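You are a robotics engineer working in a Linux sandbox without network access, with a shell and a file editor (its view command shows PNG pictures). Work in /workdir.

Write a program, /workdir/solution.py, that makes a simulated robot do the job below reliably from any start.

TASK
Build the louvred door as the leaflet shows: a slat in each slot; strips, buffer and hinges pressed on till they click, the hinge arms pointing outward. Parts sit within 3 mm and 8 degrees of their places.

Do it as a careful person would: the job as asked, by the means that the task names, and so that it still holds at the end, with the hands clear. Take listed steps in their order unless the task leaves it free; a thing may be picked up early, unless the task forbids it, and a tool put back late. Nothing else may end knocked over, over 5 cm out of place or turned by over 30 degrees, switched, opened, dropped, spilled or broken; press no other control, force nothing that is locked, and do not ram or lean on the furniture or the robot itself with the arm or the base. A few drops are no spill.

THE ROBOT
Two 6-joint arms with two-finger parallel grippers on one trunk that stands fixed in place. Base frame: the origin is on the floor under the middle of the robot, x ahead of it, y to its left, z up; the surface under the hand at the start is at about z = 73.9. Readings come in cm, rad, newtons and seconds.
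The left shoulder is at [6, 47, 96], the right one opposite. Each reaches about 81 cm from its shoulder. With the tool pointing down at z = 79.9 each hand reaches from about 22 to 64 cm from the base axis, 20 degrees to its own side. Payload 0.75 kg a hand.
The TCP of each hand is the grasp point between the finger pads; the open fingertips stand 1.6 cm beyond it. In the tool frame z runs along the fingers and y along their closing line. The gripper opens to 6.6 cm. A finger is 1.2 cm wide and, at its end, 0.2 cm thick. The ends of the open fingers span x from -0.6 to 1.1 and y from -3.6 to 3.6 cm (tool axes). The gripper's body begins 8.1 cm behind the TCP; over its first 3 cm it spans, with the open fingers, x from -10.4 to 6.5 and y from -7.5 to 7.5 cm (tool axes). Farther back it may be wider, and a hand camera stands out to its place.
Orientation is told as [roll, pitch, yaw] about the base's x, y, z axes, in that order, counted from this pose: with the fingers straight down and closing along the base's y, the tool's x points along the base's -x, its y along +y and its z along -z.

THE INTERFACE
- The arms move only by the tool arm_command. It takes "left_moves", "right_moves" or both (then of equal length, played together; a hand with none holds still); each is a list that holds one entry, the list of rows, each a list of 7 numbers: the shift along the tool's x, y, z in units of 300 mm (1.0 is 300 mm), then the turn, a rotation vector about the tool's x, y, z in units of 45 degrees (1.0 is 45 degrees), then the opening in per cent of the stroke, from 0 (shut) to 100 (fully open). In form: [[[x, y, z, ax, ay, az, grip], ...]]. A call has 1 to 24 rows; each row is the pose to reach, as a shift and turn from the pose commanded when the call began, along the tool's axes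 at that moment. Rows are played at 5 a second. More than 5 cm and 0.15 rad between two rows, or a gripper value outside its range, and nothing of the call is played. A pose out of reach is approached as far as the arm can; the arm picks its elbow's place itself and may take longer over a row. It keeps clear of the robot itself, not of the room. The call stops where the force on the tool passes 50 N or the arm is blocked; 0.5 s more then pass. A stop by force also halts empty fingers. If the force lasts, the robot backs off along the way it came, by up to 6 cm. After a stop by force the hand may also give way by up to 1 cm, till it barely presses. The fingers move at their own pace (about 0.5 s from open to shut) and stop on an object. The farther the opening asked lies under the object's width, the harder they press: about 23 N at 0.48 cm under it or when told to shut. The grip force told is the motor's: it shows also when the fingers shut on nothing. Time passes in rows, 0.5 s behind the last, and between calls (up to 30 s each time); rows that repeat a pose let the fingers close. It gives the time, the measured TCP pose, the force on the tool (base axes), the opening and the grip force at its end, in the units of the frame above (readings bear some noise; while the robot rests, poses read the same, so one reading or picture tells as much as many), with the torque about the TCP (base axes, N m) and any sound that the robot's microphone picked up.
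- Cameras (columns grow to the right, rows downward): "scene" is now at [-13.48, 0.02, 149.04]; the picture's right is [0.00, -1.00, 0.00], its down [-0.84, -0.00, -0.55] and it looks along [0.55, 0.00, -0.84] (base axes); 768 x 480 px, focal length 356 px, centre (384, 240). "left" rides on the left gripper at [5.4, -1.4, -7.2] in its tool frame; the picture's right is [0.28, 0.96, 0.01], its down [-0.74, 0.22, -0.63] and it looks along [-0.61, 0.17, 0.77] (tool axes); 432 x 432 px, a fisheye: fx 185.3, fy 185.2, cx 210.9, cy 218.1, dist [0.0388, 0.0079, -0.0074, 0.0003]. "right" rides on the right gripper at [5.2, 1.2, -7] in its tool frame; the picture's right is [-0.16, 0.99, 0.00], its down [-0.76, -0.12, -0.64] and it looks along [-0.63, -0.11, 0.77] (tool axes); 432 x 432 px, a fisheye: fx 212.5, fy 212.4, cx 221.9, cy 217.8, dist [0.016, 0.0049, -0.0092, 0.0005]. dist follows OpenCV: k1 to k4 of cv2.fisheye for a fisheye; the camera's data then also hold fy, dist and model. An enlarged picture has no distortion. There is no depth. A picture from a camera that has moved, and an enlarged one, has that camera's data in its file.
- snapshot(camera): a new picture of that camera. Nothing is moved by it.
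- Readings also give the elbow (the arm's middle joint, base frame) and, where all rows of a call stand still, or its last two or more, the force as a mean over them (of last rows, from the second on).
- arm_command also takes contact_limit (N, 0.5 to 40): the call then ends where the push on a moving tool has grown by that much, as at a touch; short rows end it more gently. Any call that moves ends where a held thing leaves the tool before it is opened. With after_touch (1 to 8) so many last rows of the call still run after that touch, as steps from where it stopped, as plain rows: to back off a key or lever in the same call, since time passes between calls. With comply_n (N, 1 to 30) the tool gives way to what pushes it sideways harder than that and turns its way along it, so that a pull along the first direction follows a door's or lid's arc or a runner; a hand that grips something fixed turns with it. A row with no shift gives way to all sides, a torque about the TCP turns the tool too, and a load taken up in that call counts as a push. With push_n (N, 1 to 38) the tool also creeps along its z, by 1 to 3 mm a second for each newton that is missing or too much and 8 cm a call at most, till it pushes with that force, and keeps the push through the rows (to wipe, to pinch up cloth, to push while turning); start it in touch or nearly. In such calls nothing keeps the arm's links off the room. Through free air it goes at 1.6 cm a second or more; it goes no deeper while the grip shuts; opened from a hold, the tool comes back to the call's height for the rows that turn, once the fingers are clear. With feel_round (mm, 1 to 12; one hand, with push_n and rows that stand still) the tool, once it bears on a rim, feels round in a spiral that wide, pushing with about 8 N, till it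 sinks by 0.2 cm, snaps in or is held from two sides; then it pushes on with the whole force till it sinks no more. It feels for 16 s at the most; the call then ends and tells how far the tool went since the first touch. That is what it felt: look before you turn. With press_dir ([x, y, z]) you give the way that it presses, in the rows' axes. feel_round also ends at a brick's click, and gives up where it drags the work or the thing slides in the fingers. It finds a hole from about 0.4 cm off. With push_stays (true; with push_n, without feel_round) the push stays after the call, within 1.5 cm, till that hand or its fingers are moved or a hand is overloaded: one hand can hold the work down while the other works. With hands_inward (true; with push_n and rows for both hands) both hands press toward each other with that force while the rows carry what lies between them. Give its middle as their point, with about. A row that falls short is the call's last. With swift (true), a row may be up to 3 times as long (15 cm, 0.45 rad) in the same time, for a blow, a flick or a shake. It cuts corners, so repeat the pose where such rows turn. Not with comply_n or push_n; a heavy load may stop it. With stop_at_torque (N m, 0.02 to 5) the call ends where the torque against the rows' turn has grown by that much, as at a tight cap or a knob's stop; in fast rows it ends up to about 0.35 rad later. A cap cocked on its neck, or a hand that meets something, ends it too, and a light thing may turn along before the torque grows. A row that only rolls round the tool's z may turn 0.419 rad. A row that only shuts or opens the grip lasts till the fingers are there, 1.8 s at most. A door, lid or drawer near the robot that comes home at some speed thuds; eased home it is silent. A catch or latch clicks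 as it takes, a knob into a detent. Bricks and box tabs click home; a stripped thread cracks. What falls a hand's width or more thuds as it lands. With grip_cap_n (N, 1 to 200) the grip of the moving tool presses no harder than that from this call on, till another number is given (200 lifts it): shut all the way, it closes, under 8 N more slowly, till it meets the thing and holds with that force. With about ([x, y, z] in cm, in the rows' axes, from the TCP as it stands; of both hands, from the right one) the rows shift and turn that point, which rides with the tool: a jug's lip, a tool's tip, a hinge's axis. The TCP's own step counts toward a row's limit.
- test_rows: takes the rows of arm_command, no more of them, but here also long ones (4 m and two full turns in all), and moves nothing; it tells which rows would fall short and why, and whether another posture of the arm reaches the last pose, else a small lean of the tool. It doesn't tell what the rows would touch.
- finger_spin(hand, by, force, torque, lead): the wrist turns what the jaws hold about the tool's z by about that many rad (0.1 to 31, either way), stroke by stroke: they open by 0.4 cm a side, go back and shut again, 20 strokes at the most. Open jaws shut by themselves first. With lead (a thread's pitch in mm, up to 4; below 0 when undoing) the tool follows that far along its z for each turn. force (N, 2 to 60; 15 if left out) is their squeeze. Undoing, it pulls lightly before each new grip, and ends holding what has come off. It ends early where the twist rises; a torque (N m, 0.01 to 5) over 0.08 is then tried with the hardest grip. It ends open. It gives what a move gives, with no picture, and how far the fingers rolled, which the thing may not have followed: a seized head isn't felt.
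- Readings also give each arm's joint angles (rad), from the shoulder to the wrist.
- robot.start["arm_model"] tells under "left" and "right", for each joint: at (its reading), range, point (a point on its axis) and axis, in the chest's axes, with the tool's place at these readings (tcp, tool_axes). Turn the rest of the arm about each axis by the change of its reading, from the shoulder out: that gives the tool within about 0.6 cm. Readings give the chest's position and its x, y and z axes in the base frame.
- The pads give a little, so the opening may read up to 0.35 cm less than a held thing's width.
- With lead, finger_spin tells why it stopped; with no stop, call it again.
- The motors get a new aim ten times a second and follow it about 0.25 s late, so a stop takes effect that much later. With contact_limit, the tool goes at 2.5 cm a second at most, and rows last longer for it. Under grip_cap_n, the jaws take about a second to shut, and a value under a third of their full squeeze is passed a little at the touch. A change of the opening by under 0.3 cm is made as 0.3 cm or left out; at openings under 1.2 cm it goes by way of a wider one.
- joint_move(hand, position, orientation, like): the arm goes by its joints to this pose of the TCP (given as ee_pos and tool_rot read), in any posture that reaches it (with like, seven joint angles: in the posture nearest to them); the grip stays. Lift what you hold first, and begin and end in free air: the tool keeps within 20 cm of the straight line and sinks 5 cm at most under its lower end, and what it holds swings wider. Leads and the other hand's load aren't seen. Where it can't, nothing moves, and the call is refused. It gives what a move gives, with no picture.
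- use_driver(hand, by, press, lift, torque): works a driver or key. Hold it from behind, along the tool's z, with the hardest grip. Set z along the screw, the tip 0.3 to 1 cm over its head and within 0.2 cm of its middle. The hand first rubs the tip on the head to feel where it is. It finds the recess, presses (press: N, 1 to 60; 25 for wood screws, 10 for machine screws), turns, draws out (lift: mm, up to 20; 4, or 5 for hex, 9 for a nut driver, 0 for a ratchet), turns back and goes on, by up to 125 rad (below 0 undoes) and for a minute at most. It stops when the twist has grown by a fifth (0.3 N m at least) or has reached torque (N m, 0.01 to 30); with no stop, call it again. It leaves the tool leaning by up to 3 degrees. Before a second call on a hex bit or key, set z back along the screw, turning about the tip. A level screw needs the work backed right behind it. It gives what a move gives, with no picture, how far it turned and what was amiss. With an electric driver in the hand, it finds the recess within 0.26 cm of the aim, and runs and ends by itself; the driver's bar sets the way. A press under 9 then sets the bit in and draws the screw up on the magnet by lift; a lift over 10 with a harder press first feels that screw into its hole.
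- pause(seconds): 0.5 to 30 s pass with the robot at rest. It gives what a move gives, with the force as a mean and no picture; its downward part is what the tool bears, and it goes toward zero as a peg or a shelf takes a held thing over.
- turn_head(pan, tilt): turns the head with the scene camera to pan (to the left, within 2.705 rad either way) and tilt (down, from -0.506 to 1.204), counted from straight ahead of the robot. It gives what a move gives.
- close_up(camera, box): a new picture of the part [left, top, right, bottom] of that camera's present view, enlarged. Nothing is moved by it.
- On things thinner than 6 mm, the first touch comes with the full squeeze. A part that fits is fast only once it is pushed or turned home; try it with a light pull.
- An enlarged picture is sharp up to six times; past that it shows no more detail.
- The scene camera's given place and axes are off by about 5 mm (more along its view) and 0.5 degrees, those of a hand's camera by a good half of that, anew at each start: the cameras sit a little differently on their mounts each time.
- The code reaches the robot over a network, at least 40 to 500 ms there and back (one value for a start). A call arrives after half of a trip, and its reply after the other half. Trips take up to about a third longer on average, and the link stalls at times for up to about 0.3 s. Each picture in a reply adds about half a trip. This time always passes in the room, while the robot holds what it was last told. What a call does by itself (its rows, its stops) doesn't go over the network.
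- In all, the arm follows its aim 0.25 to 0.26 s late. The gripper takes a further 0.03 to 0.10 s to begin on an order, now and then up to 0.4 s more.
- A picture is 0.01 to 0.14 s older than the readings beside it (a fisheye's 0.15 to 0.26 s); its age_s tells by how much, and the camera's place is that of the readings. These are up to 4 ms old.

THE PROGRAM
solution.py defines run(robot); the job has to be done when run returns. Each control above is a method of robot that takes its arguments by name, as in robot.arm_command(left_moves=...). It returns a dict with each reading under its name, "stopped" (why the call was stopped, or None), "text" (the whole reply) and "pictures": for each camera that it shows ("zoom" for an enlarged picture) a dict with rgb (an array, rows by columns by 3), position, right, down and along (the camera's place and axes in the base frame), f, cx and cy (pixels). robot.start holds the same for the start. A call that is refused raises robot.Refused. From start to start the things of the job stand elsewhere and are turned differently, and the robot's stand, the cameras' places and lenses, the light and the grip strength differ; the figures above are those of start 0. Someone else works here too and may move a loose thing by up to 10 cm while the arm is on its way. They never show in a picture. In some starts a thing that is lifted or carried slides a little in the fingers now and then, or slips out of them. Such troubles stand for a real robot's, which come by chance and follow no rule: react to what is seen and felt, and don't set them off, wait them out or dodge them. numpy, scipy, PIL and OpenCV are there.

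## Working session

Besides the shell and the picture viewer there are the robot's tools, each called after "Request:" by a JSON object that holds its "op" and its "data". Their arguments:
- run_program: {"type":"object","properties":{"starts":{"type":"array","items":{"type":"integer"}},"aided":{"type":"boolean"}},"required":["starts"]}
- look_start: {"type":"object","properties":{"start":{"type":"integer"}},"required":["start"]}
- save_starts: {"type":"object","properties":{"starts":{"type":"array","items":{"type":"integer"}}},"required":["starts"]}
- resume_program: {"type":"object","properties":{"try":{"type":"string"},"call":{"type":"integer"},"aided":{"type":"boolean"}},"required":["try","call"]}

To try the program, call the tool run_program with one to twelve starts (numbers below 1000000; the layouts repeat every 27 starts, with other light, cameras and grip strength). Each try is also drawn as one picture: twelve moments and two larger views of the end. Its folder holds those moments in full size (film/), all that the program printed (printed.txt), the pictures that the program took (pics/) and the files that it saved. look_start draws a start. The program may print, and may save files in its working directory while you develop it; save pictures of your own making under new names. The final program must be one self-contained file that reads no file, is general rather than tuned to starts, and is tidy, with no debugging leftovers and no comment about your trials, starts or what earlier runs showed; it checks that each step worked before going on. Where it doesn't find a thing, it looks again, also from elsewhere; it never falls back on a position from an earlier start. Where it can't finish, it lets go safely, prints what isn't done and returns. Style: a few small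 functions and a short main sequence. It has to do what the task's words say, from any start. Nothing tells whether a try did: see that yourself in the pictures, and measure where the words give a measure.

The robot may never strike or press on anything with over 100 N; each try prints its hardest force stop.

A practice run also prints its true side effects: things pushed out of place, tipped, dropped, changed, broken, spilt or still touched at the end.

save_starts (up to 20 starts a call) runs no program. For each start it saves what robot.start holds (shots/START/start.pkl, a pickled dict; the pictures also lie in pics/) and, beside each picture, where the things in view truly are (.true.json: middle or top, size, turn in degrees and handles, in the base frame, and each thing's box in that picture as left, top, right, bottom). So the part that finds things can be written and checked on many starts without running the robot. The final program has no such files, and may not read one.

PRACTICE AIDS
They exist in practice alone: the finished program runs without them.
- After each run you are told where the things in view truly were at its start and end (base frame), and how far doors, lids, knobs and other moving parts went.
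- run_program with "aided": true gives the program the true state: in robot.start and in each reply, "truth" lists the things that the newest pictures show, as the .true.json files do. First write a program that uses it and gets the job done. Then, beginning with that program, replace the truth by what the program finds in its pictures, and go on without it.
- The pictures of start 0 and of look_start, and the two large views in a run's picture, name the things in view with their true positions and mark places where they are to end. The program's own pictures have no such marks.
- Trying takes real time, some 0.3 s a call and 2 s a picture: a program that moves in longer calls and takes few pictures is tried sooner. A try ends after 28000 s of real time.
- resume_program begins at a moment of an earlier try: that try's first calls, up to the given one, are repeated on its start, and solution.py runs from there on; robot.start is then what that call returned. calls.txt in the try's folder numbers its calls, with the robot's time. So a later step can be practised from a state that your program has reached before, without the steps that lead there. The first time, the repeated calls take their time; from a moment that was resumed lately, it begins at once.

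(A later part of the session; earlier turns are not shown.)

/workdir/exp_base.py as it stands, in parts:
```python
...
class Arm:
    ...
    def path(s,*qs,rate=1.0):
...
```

View /workdir/v47b.png

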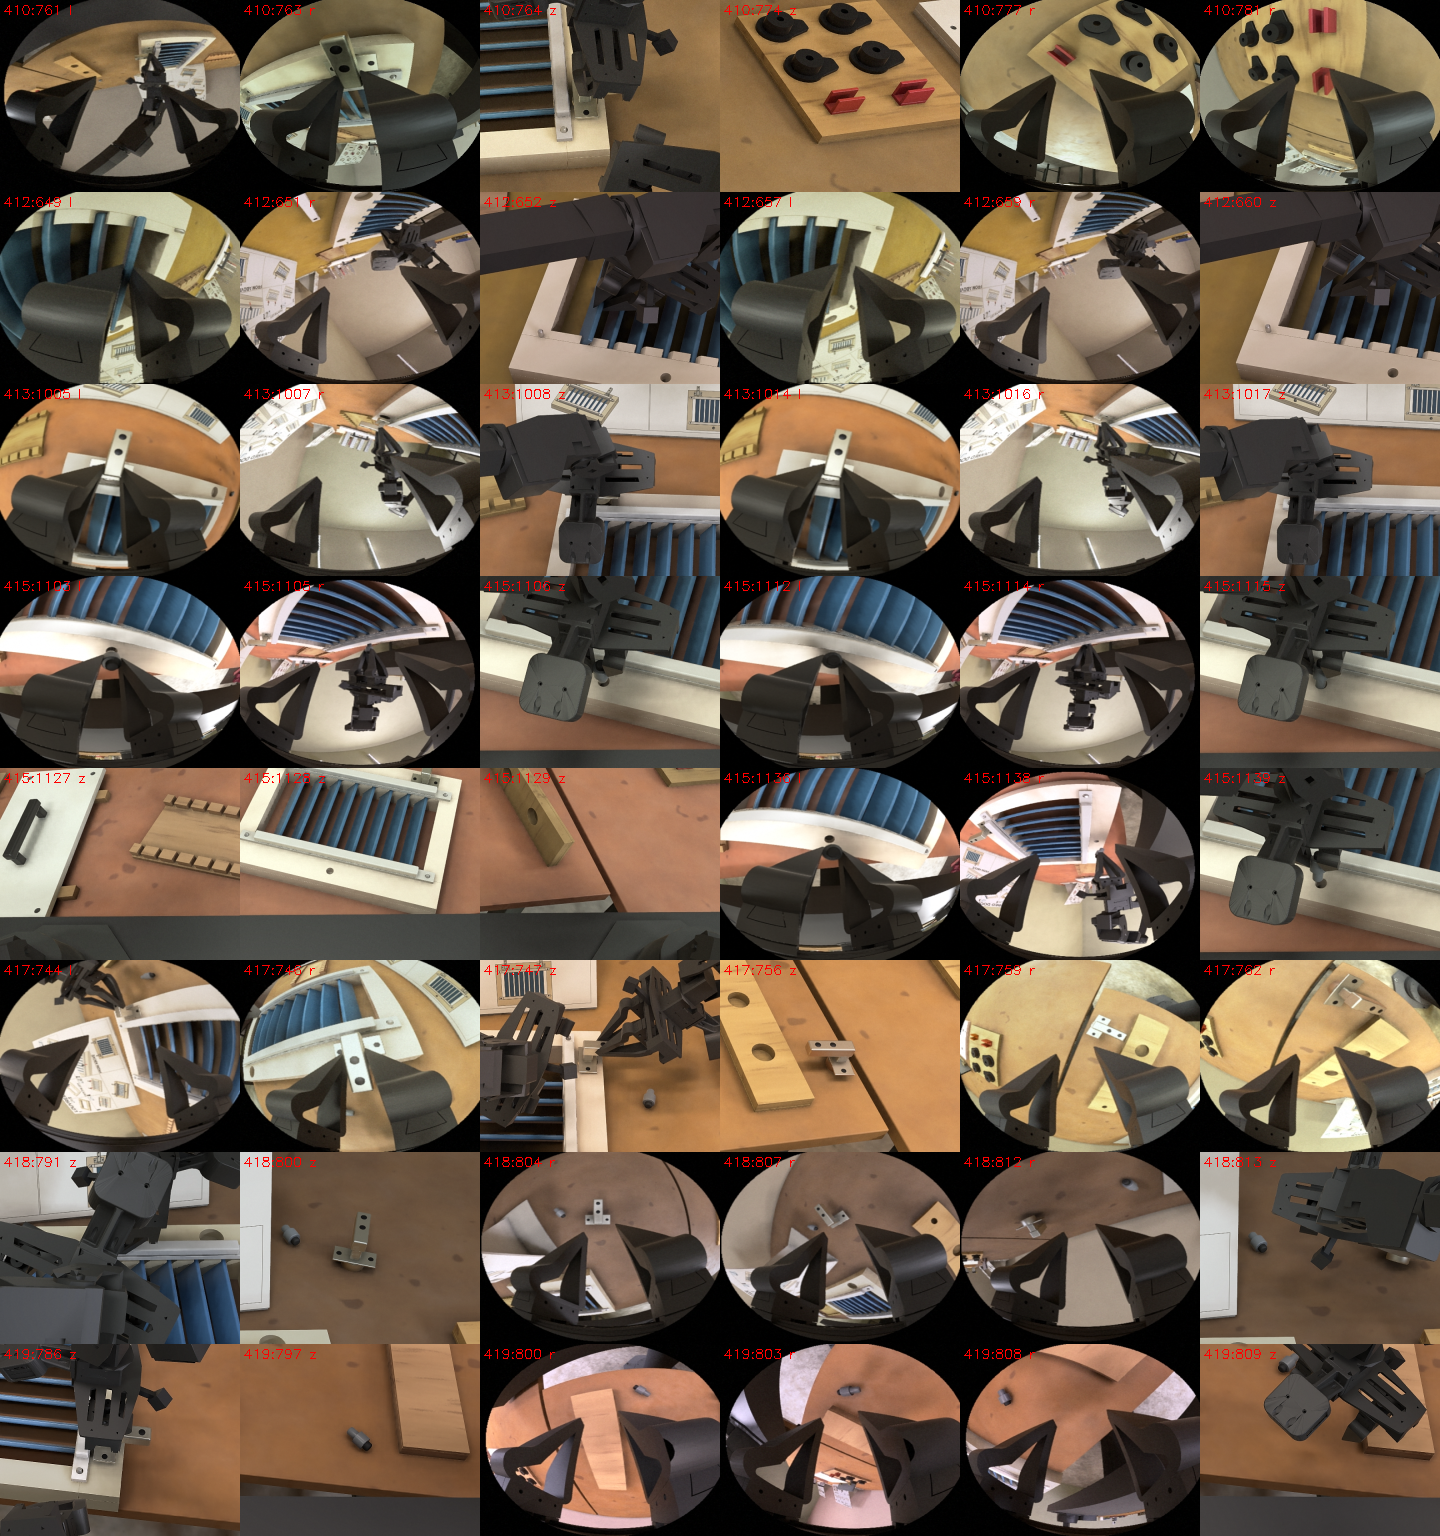

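Request:
{"op": "run_program", "data": {"starts": [420,421,422,423,424,425,426]}}

```text
start 420: the program ran to its end; ended at 1264 s after 839 calls; force stops 1, the hardest at 50 N; side effects: none; picture: runs/048_start420/film.png
truly, at the start (base frame, cm): door frame middle [43.6, 1.0, 75.2], turned -172.0 degrees; louvre slat middle [48.1, 45.5, 75.4], turned 0.0 degrees; louvre slat middle [48.1, 42.6, 75.4], turned 0.0 degrees; louvre slat middle [48.1, 39.7, 75.4], turned 0.0 degrees; louvre slat middle [48.1, 36.8, 75.4], turned 0.0 degrees; louvre slat middle [48.1, 33.9, 75.4], turned 0.0 degrees; louvre slat middle [48.1, 31.0, 75.4], turned 0.0 degrees; louvre slat middle [48.1, 28.1, 75.4], turned 0.0 degrees; louvre slat middle [48.1, 25.2, 75.4], turned 0.0 degrees; cover strip middle [43.2, -19.3, 73.8], turned 5.0 degrees; cover strip middle [48.7, -26.2, 73.8], turned 3.0 degrees; door hinge middle [26.1, -34.9, 74.4], turned 46.0 degrees; door hinge middle [41.1, -44.1, 75.0], turned 121.0 degrees; door buffer middle [60.5, -35.0, 73.8], turned -119.0 degrees; slat rack middle [48.1, 35.3, 74.0], turned -90.0 degrees; hinge holder middle [42.9, -33.6, 73.9], turned -93.0 degrees
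truly, at the end (base frame, cm): door frame middle [43.7, 0.7, 75.2], turned -171.0 degrees; louvre slat middle [53.7, 2.3, 74.8], turned -171.0 degrees; louvre slat middle [50.9, 1.8, 74.8], turned -171.0 degrees; louvre slat middle [48.0, 1.4, 74.8], turned -171.0 degrees; louvre slat middle [45.1, 1.0, 74.8], turned -171.0 degrees; louvre slat middle [42.3, 0.6, 74.8], turned -171.0 degrees; louvre slat middle [39.4, 0.1, 74.8], turned -171.0 degrees; louvre slat middle [36.5, -0.3, 74.8], turned -171.0 degrees; louvre slat middle [33.7, -0.8, 74.8], turned -171.0 degrees; cover strip middle [42.6, 8.2, 77.1], turned 9.0 degrees; cover strip middle [44.9, -6.7, 77.1], turned 9.0 degrees; door hinge middle [55.5, -9.1, 77.3], turned -172.0 degrees; door hinge middle [35.5, -12.2, 77.3], turned -172.0 degrees; door buffer middle [42.2, 10.5, 76.7], turned -79.0 degrees; plinth clip middle [41.3, -71.5, 75.2], turned -96.0 degrees
The door is built.

start 421: the program ran to its end; ended at 1958 s after 1147 calls; force stops 0; side effects: none; picture: runs/048_start421/film.png
truly, at the start (base frame, cm): door frame middle [41.1, 10.6, 75.8], turned -84.0 degrees; louvre slat middle [32.6, 53.8, 76.0], turned 96.0 degrees; louvre slat middle [34.1, 51.3, 76.0], turned 96.0 degrees; louvre slat middle [35.7, 48.7, 76.0], turned 96.0 degrees; louvre slat middle [37.2, 46.2, 76.0], turned 96.0 degrees; louvre slat middle [38.7, 43.6, 76.0], turned 96.0 degrees; louvre slat middle [40.2, 41.1, 76.0], turned 96.0 degrees; louvre slat middle [41.7, 38.5, 76.0], turned 96.0 degrees; louvre slat middle [43.3, 36.0, 76.0], turned 96.0 degrees; cover strip middle [47.1, -9.4, 74.5], turned 7.0 degrees; cover strip middle [47.3, -16.7, 74.5], turned 3.0 degrees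; door hinge middle [69.5, -27.9, 75.7], turned 129.0 degrees; door hinge middle [35.9, -33.9, 75.0], turned 112.0 degrees; door buffer middle [51.9, -34.5, 74.4], turned 62.0 degrees; slat rack middle [37.9, 44.9, 74.6], turned -59.0 degrees; leaflet middle [70.9, 25.0, 86.8], turned -94.0 degrees
truly, at the end (base frame, cm): door frame middle [41.2, 10.8, 75.8], turned -83.0 degrees; louvre slat middle [39.9, 21.1, 75.5], turned -83.0 degrees; louvre slat middle [40.4, 18.1, 75.5], turned -83.0 degrees; louvre slat middle [40.6, 15.2, 75.5], turned -83.0 degrees; louvre slat middle [41.1, 12.2, 75.5], turned -83.0 degrees; louvre slat middle [41.3, 9.3, 75.5], turned 97.0 degrees; louvre slat middle [41.8, 6.3, 75.5], turned 97.0 degrees; louvre slat middle [42.0, 3.4, 75.5], turned 97.0 degrees; louvre slat middle [42.3, 0.4, 75.5], turned 97.0 degrees; cover strip middle [33.5, 9.9, 77.8], turned 97.0 degrees; cover strip middle [48.9, 11.7, 77.8], turned 96.0 degrees; door hinge middle [54.1, 1.8, 78.0], turned -83.0 degrees; door hinge middle [51.7, 22.5, 78.0], turned -83.0 degrees; door buffer middle [31.0, 9.6, 77.4], turned 102.0 degrees; slat rack middle [38.0, 44.9, 74.6], turned -59.0 degrees; cupboard top middle [36.7, 75.6, 76.9], turned -174.0 degrees
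The door is built.

start 422: the program ran to its end; ended at 2420 s after 1295 calls; force stops 0; side effects: none; picture: runs/048_start422/film.png
truly, at the start (base frame, cm): door frame middle [44.2, 2.8, 75.5], turned -96.0 degrees; louvre slat middle [42.3, 47.5, 75.7], turned 157.0 degrees; louvre slat middle [41.5, 44.6, 75.7], turned 157.0 degrees; louvre slat middle [40.4, 42.0, 75.7], turned 157.0 degrees; louvre slat middle [39.3, 39.3, 75.7], turned 157.0 degrees; louvre slat middle [38.1, 36.7, 75.7], turned 157.0 degrees; louvre slat middle [37.0, 34.0, 75.7], turned 157.0 degrees; louvre slat middle [35.8, 31.3, 75.7], turned 157.0 degrees; louvre slat middle [34.7, 28.7, 75.7], turned 157.0 degrees; cover strip middle [41.1, -18.5, 74.2], turned 1.0 degrees; cover strip middle [39.5, -22.4, 74.2], turned -178.0 degrees; door hinge middle [35.5, -40.5, 75.4], turned -120.0 degrees; door hinge middle [66.5, -31.3, 75.4], turned 41.0 degrees; door buffer middle [57.4, -13.4, 74.2], turned -116.0 degrees; slat rack middle [38.7, 38.0, 74.4], turned -113.0 degrees; hinge holder middle [38.4, -31.9, 74.2], turned -95.0 degrees
truly, at the end (base frame, cm): door frame middle [45.8, 6.3, 75.5], turned -98.0 degrees; louvre slat middle [47.2, 16.3, 75.2], turned 82.0 degrees; louvre slat middle [46.8, 13.4, 75.2], turned 82.0 degrees; louvre slat middle [45.9, 7.7, 75.2], turned 82.0 degrees; louvre slat middle [46.3, 10.6, 75.2], turned -98.0 degrees; louvre slat middle [45.6, 4.8, 75.2], turned 82.0 degrees; louvre slat middle [45.1, 2.0, 75.2], turned 82.0 degrees; louvre slat middle [44.7, -0.9, 75.2], turned 82.0 degrees; louvre slat middle [44.4, -3.8, 75.2], turned 82.0 degrees; cover strip middle [38.3, 7.3, 77.5], turned 82.0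 degrees; cover strip middle [53.2, 5.3, 77.5], turned 82.0 degrees; door hinge middle [55.8, -5.3, 77.6], turned -98.0 degrees; door hinge middle [58.6, 14.8, 77.6], turned -97.0 degrees; door buffer middle [35.9, 7.7, 77.0], turned 22.0 degrees; plinth clip middle [39.4, -68.6, 75.7], turned -95.0 degrees; slat rack middle [38.7, 37.9, 74.4], turned -113.0 degrees
The door is built.

start 423: the program ran to its end; ended at 1688 s after 1107 calls; force stops 0; side effects: none; picture: runs/048_start423/film.png
truly, at the start (base frame, cm): door frame middle [39.5, -8.0, 75.3], turned -19.0 degrees; louvre slat middle [52.3, 31.9, 75.5], turned 68.0 degrees; louvre slat middle [51.1, 29.1, 75.5], turned 68.0 degrees; louvre slat middle [50.0, 26.2, 75.5], turned 68.0 degrees; louvre slat middle [48.9, 23.4, 75.5], turned 68.0 degrees; louvre slat middle [47.7, 20.5, 75.5], turned 68.0 degrees; louvre slat middle [46.6, 17.7, 75.5], turned 68.0 degrees; louvre slat middle [45.4, 14.8, 75.5], turned 68.0 degrees; louvre slat middle [44.3, 12.0, 75.5], turned 68.0 degrees; cover strip middle [31.5, -34.2, 73.9], turned -10.0 degrees; cover strip middle [35.1, -41.1, 73.9], turned -9.0 degrees; door hinge middle [55.4, -51.0, 74.4], turned 5.0 degrees; door hinge middle [26.6, -25.8, 74.4], turned -85.0 degrees; door buffer middle [38.5, -57.6, 73.9], turned -171.0 degrees; slat rack middle [48.3, 22.0, 74.1], turned -112.0 degrees; hinge holder middle [31.2, -47.3, 73.9], turned -100.0 degrees
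truly, at the end (base frame, cm): door frame middle [40.1, -10.8, 75.3], turned -31.0 degrees; louvre slat middle [30.9, -5.3, 74.9], turned 149.0 degrees; louvre slat middle [33.6, -6.8, 74.9], turned 149.0 degrees; louvre slat middle [36.2, -8.4, 74.9], turned 149.0 degrees; louvre slat middle [38.9, -10.0, 74.9], turned 149.0 degrees; louvre slat middle [41.5, -11.5, 74.9], turned 149.0 degrees; louvre slat middle [44.1, -13.1, 74.9], turned 149.0 degrees; louvre slat middle [46.7, -14.8, 74.9], turned 149.0 degrees; louvre slat middle [49.3, -16.3, 74.9], turned 149.0 degrees; cover strip middle [36.0, -17.6, 77.4], turned 149.0 degrees; cover strip middle [44.2, -3.9, 77.4], turned 149.0 degrees; door hinge middle [55.6, -5.8, 77.5], turned -31.0 degrees; door hinge middle [37.2, 5.2, 77.5], turned -31.0 degrees; door buffer middle [34.7, -19.8, 76.9], turned -89.0 degrees; corner post middle [40.9, 69.4, 81.1], turned -105.0 degrees; hinge holder middle [31.2, -47.3, 73.9], turned -100.0 degrees
The door is built.

start 424: the program ran to its end; ended at 1870 s after 854 calls; force stops 0; side effects: none; picture: runs/048_start424/film.png
truly, at the start (base frame, cm): door frame middle [43.0, -6.7, 75.9], turned 161.0 degrees; louvre slat middle [42.8, 35.7, 76.1], turned 82.0 degrees; louvre slat middle [41.7, 33.0, 76.1], turned 82.0 degrees; louvre slat middle [40.5, 30.3, 76.1], turned 82.0 degrees; louvre slat middle [39.3, 27.6, 76.1], turned 82.0 degrees; louvre slat middle [38.1, 24.9, 76.1], turned 82.0 degrees; louvre slat middle [37.0, 22.2, 76.1], turned 82.0 degrees; louvre slat middle [35.8, 19.5, 76.1], turned 82.0 degrees; louvre slat middle [34.6, 16.9, 76.1], turned 82.0 degrees; cover strip middle [40.4, -56.1, 74.6], turned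 -21.0 degrees; cover strip middle [50.9, -39.0, 74.6], turned 177.0 degrees; door hinge middle [37.6, -45.9, 76.4], turned -100.0 degrees; door hinge middle [29.8, -27.5, 75.8], turned -174.0 degrees; door buffer middle [54.0, -30.2, 74.6], turned -106.0 degrees; hinge holder middle [33.1, -45.1, 74.6], turned -100.0 degrees; slat rack middle [38.7, 26.3, 74.8], turned -114.0 degrees
truly, at the end (base frame, cm): door frame middle [43.1, -6.9, 75.9], turned 161.0 degrees; louvre slat middle [52.8, -10.2, 75.6], turned 161.0 degrees; louvre slat middle [50.1, -9.2, 75.6], turned 161.0 degrees; louvre slat middle [47.3, -8.4, 75.6], turned 161.0 degrees; louvre slat middle [44.5, -7.4, 75.6], turned 161.0 degrees; louvre slat middle [41.7, -6.3, 75.6], turned 161.0 degrees; louvre slat middle [38.9, -5.4, 75.6], turned 161.0 degrees; louvre slat middle [36.1, -4.5, 75.6], turned 161.0 degrees; louvre slat middle [33.4, -3.5, 75.6], turned 161.0 degrees; cover strip middle [40.6, -14.1, 77.9], turned -19.0 degrees; cover strip middle [45.6, 0.3, 77.9], turned -19.0 degrees; door hinge middle [49.0, -21.3, 78.1], turned 161.0 degrees; door hinge middle [21.0, -29.4, 75.8], turned -22.0 degrees; door buffer middle [54.0, -30.2, 74.6], turned -106.0 degrees; hinge holder middle [33.1, -45.1, 74.6], turned -100.0 degrees; corner post middle [40.9, 74.7, 81.8], turned -97.0 degrees
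Stopped: a hinge is nowhere to be seen.
Not done: 1 x hinge, 1 x buffer

start 425: the program ran to its end; ended at 1672 s after 1061 calls; force stops 0; side effects: none; picture: runs/048_start425/film.png
truly, at the start (base frame, cm): door frame middle [46.3, -10.4, 76.2], turned -97.0 degrees; louvre slat middle [55.6, 32.8, 76.4], turned 83.0 degrees; louvre slat middle [55.4, 29.9, 76.4], turned 84.0 degrees; louvre slat middle [55.2, 26.9, 76.4], turned 84.0 degrees; louvre slat middle [55.0, 24.0, 76.4], turned 84.0 degrees; louvre slat middle [54.8, 21.1, 76.4], turned 83.0 degrees; louvre slat middle [54.6, 18.2, 76.4], turned 83.0 degrees; louvre slat middle [54.4, 15.2, 76.4], turned 84.0 degrees; louvre slat middle [54.2, 12.3, 76.4], turned 83.0 degrees; cover strip middle [46.6, -30.7, 74.8], turned -9.0 degrees; cover strip middle [55.0, -37.4, 74.8], turned -7.0 degrees; door hinge middle [40.7, -47.6, 76.0], turned -171.0 degrees; door hinge middle [33.3, -50.2, 76.0], turned -65.0 degrees; door buffer middle [74.7, -33.6, 74.8], turned 132.0 degrees; slat rack middle [54.9, 22.6, 75.0], turned -94.0 degrees
truly, at the end (base frame, cm): door frame middle [44.3, -12.3, 76.2], turned -84.0 degrees; louvre slat middle [43.1, -2.2, 75.8], turned 96.0 degrees; louvre slat middle [43.4, -5.1, 75.8], turned 96.0 degrees; louvre slat middle [43.8, -8.0, 75.8], turned 96.0 degrees; louvre slat middle [44.1, -10.9, 75.8], turned 96.0 degrees; louvre slat middle [44.4, -13.8, 75.8], turned 96.0 degrees; louvre slat middle [44.7, -16.7, 75.8], turned 96.0 degrees; louvre slat middle [45.1, -19.7, 75.8], turned 96.0 degrees; louvre slat middle [45.4, -22.6, 75.8], turned 96.0 degrees; cover strip middle [36.7, -13.2, 78.2], turned 97.0 degrees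; cover strip middle [51.9, -11.5, 78.2], turned 97.0 degrees; door hinge middle [54.8, -0.8, 78.3], turned -83.0 degrees; door hinge middle [57.1, -21.2, 78.3], turned -83.0 degrees; door buffer middle [34.3, -13.5, 77.7], turned 136.0 degrees; corner post middle [47.3, 73.4, 81.8], turned -100.0 degrees
The door is built.

start 426: the program ran to its end; ended at 1475 s after 996 calls; force stops 0; side effects: none; picture: runs/048_start426/film.png
truly, at the start (base frame, cm): door frame middle [52.5, 2.2, 76.9], turned 172.0 degrees; louvre slat middle [62.9, 43.3, 77.1], turned 85.0 degrees; louvre slat middle [62.6, 40.2, 77.1], turned 85.0 degrees; louvre slat middle [62.3, 37.1, 77.1], turned 85.0 degrees; louvre slat middle [62.0, 34.0, 77.1], turned 85.0 degrees; louvre slat middle [61.7, 30.9, 77.1], turned 85.0 degrees; louvre slat middle [61.4, 27.9, 77.1], turned 85.0 degrees; louvre slat middle [61.2, 24.8, 77.1], turned 85.0 degrees; louvre slat middle [60.9, 21.7, 77.1], turned 85.0 degrees; cover strip middle [49.1, -16.1, 75.4], turned -5.0 degrees; cover strip middle [50.7, -27.2, 75.4], turned -12.0 degrees; door hinge middle [43.5, -42.2, 76.7], turned 109.0 degrees; door hinge middle [32.6, -41.7, 76.0], turned 84.0 degrees; door buffer middle [60.2, -46.4, 75.4], turned -45.0 degrees; hinge holder middle [43.5, -35.3, 78.2], turned 78.0 degrees
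truly, at the end (base frame, cm): door frame middle [52.7, 2.1, 76.9], turned 172.0 degrees; louvre slat middle [63.4, 0.6, 76.5], turned 172.0 degrees; louvre slat middle [60.3, 1.1, 76.5], turned 172.0 degrees; louvre slat middle [57.3, 1.4, 76.5], turned 172.0 degrees; louvre slat middle [54.2, 1.9, 76.5], turned 172.0 degrees; louvre slat middle [51.1, 2.3, 76.5], turned 172.0 degrees; louvre slat middle [48.1, 2.9, 76.5], turned 172.0 degrees; louvre slat middle [45.0, 3.1, 76.5], turned 172.0 degrees; louvre slat middle [42.0, 3.8, 76.5], turned -8.0 degrees; cover strip middle [53.9, 10.1, 78.9], turned 172.0 degrees; cover strip middle [51.6, -5.8, 78.9], turned -8.0 degrees; door hinge middle [40.2, -8.5, 79.1], turned 172.0 degrees; door hinge middle [61.7, -11.6, 79.1], turned 172.0 degrees; door buffer middle [54.2, 12.6, 78.5], turned -45.0 degrees; plinth clip middle [40.0, -72.0, 76.8], turned -102.0 degrees; hinge holder middle [43.5, -35.3, 78.2], turned 78.0 degrees
The door is built.
```

```bash
cd /workdir && cmp solution.py bak/final_046.py
python - <<'E'
import cv2,glob,numpy as np,os
d='runs/048_start424'; names=sorted(glob.glob(d+'/pics/*.png'),key=lambda f:int(os.path.basename(f).split('_')[0]))[3:]
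calls=[int(l.split()[0]) for l in open(d+'/calls.txt') if 'snapshot' in l or 'close_up' in l]
print(' '.join(f"{c}{n.split('_')[-1][0]}" for n,c in zip(names,calls) if c>620))
E
ls runs/048_start424/pics | tail -3; ls *.py *.sh | tr '\n' ' '
```

```text
622r 626r 630r 631z 633s 634z 635z 636z 637z 638z 639z 640z 643r 646r 648z 651r 654r 659r 660z 668r 669z 676l 678r 679z 683l 685r 686z 692l 694r 695z 705s 706z 707z 708z 709z 710z 711z 712z 715r 718r 721z 724r 727r 730z 733r 736r 738z 741r 745r 748z 751r 754r 756z 759r 762r 765z 768r 771r 773z 777r 780r 783z 787r 790r 793z 796r 800r 803z 806l 809l 812z 815l 818l 821z 824l 827l 829z 832l 835l 837z 841l 845l 847z 850l 853l
910_left.png
913_left.json
913_left.png
build.py bundle.py check44.py check46.py check47.py crop.py dev.py e1.py e10.py e11.py e12.py e13.py e14.py e15.py e16.py e17.py e18.py e19.py e2.py e20.py e21.py e22.py e23.py e3.py e31.py e32.py e33.py e4.py e5.py e6.py e7.py e8.py e9.py ed.py exp_app.py exp_base.py exp_cal.py exp_press.py exp_slats.py final.py h49.sh lg.sh mont.py slips.py sol_bench.py sol_dev.py sol_drop.py sol_near.py solution.py st.py t1.py t10.py t11.py t12.py t13.py t13.sh t14.py t15.py t16.py t17.py t18.py t19.py t2.py t20.py t21.py t22.py t23.py t24.py t25.py t26.py t27.py t28.py t29.py t3.py t30.py t31.py t32.py t33.py t34.py t35.py t36.py t37.py t38.py t39.py t4.py t40.py t41.py t42.py t43.py t44.py t45.py t46.py t47.py t48.py t49.py t49.sh t5.py t50.py t51.py t51.sh t52.py t53.py t54.py t55.py t56.py t56.sh t57.py t58.py t58.sh t59.py t6.py t60.py t61.py t62.py t63.py t64.py t65.py t66.py t67.py t68.py t69.py t7.py t70.py t71.py t8.py t80.py t81.py t82.py t83.py t84.py t9.py 
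```

```bash
cd /workdir && cat > t85.py <<'E'
# t85.py RUNDIR call call ... -> v.png
import cv2,glob,numpy as np,os,sys
d='runs/'+sys.argv[1]; names=sorted(glob.glob(d+'/pics/*.png'),key=lambda f:int(os.path.basename(f).split('_')[0]))[3:]
calls=[int(l.split()[0]) for l in open(d+'/calls.txt') if 'snapshot' in l or 'close_up' in l]
ims=[]
for c in map(int,sys.argv[2:]):
    n=names[calls.index(c)]; im=cv2.imread(n); h,w=im.shape[:2]
    e=cv2.resize(im,(340,260) if w>500 else (260,260),interpolation=cv2.INTER_AREA); e=np.pad(e,((0,0),(0,340-e.shape[1]),(0,0)))
    cv2.putText(e,f'{c} {n.split("_")[-1][0]}',(3,14),0,.5,(0,0,255),2); ims.append(e)
n=4; ims+= [0*ims[0]]*(-len(ims)%n)
cv2.imwrite('v.png',np.vstack([np.hstack(ims[i:i+n]) for i in range(0,len(ims),n)]))
E
python t85.py 048_start424 622 630 631 633 640 643 646 705 712 715 718 721 724 727 773 777
```

```text
(no output)
```

View /workdir/v.png

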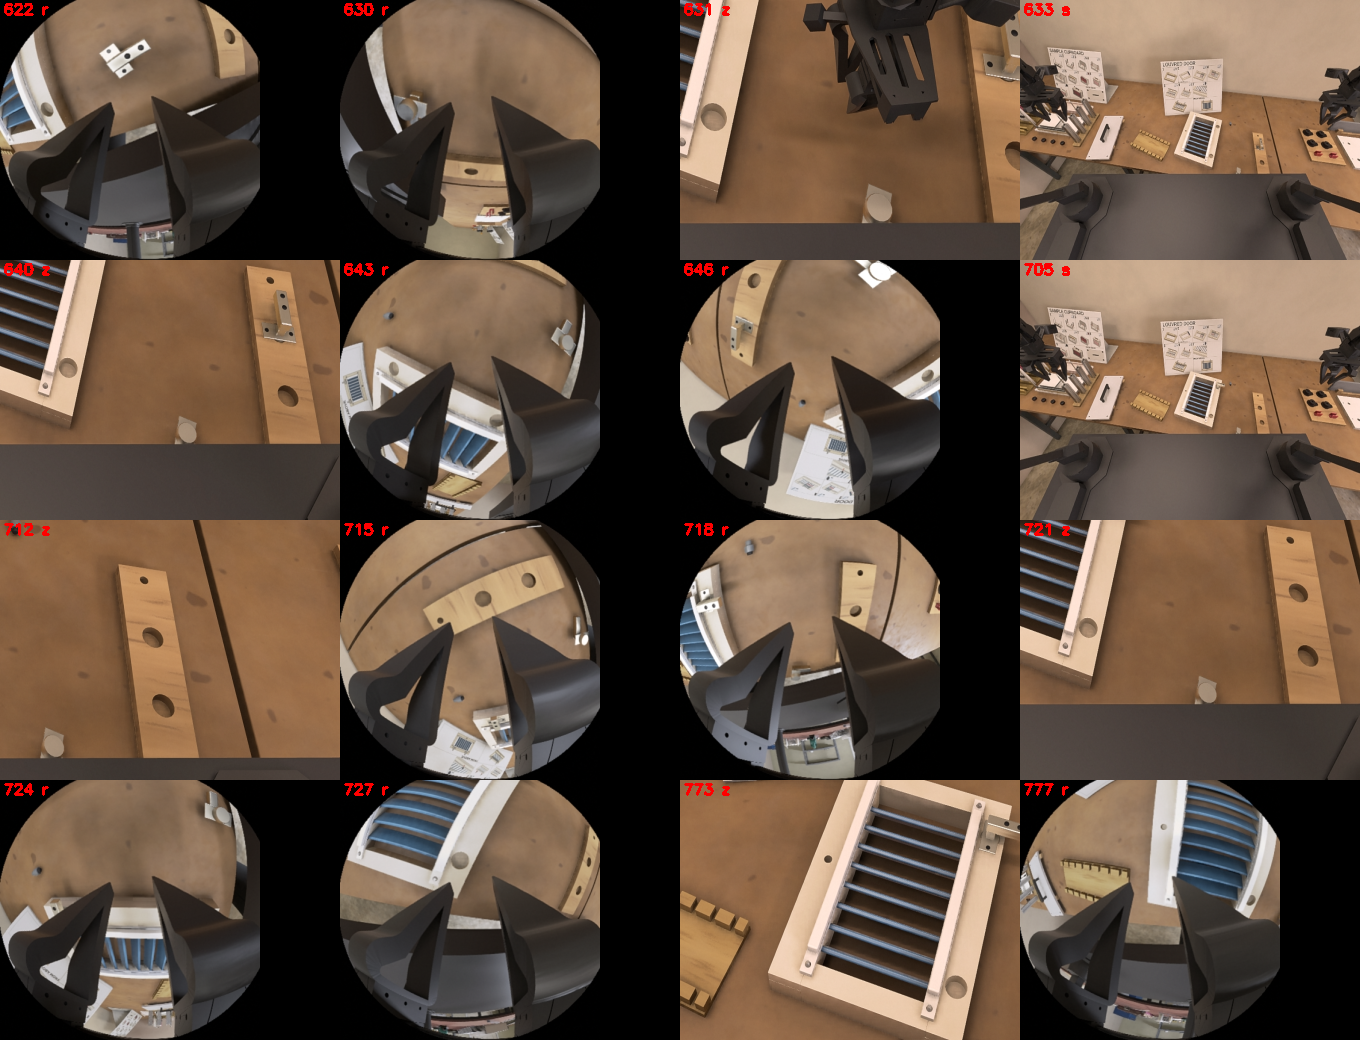

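```bash
cd /workdir && cmp solution.py bak/final_046.py; python t85.py 048_start424 733 736 741 745 751 754 759 762 768 771 787 790; cat t49.py | head -50; cat t49.sh; cat runs/048_start424/pics/913_left.json | head -c 700
```

```text
"""hunt benchmark: t49.py part-of-2 [regex]"""
from dev import *
import dev,re,t48
NEG='30/k1419|30/k1439|34/k1101|34/k1172|42/k0843|42/k0854|42/k0870|42/k0900|27/k0988|30/k0860'
SKIP='34/k0990|34/k11[6-9][013]|27/k0361|30/k1449'
dev.log=lambda *a:None; lk=likeness; n=0
for f,cell,views,name,area,tr in t48.cases():
    if not (tr or re.search(NEG,f)) or re.search(SKIP,f) or (len(sys.argv)>2 and not re.search(sys.argv[2],f+name)): continue
    n+=1
    if n%2!=int(sys.argv[1]): continue
    seat=cell.frame.pose@seats(cell.scale)[len(cell.held_by(cell.frame))][1]
    lead=backed(seat,np.r_[area.mean(0)-seat[:2,3],3]) if size(area.mean(0)-seat[:2,3])<5 else shift(*area.mean(0),90)
    R=RATED; R.clear(); t0=time.time()
    found=make_out(cell,cell.kinds[name],views,area,lead,True)
    def ok(t):
        mid=apply(t.pose,(t.shape.skin.min(0)+t.shape.skin.max(0))/2); return any(size(mid-u['centre'])<1.3 for u in tr)
    print(f[5:8]+f[14:-10],name,'true %d false %d'%tuple(100*max([s for s,t in R if ok(t)==k],default=0) for k in (True,False)),'OK' if found and ok(found[0]) else 'WRONG' if found else 'MISS' if tr else 'none','%ds'%(time.time()-t0),flush=True)
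    best=max(R,key=lambda p:p[0])[1]; cv2.imwrite(f'hb/h{f[5:8]}{f[14:16]}{f[17:22]}.png',crops(cell,views,best,160)[...,::-1])
for i in 0 1; do python t49.py $i "$@" > o_$i.txt 2>&1 & done; wait; cat o_0.txt o_1.txt | sort -k2,2 -k1,1 | paste - -
{"position": [26.47, 37.02, 91.49], "right": [-0.3038, 0.8672, 0.3946], "down": [0.9479, 0.2332, 0.2174], "along": [0.0965, 0.4401, -0.8927], "f": 222.2, "cx": 214.0, "cy": 211.2, "fy": 222.1, "dist": [-0.0136, -0.0076, -0.0068, 0.0004], "model": "fisheye", "age_s": 0.202}
```

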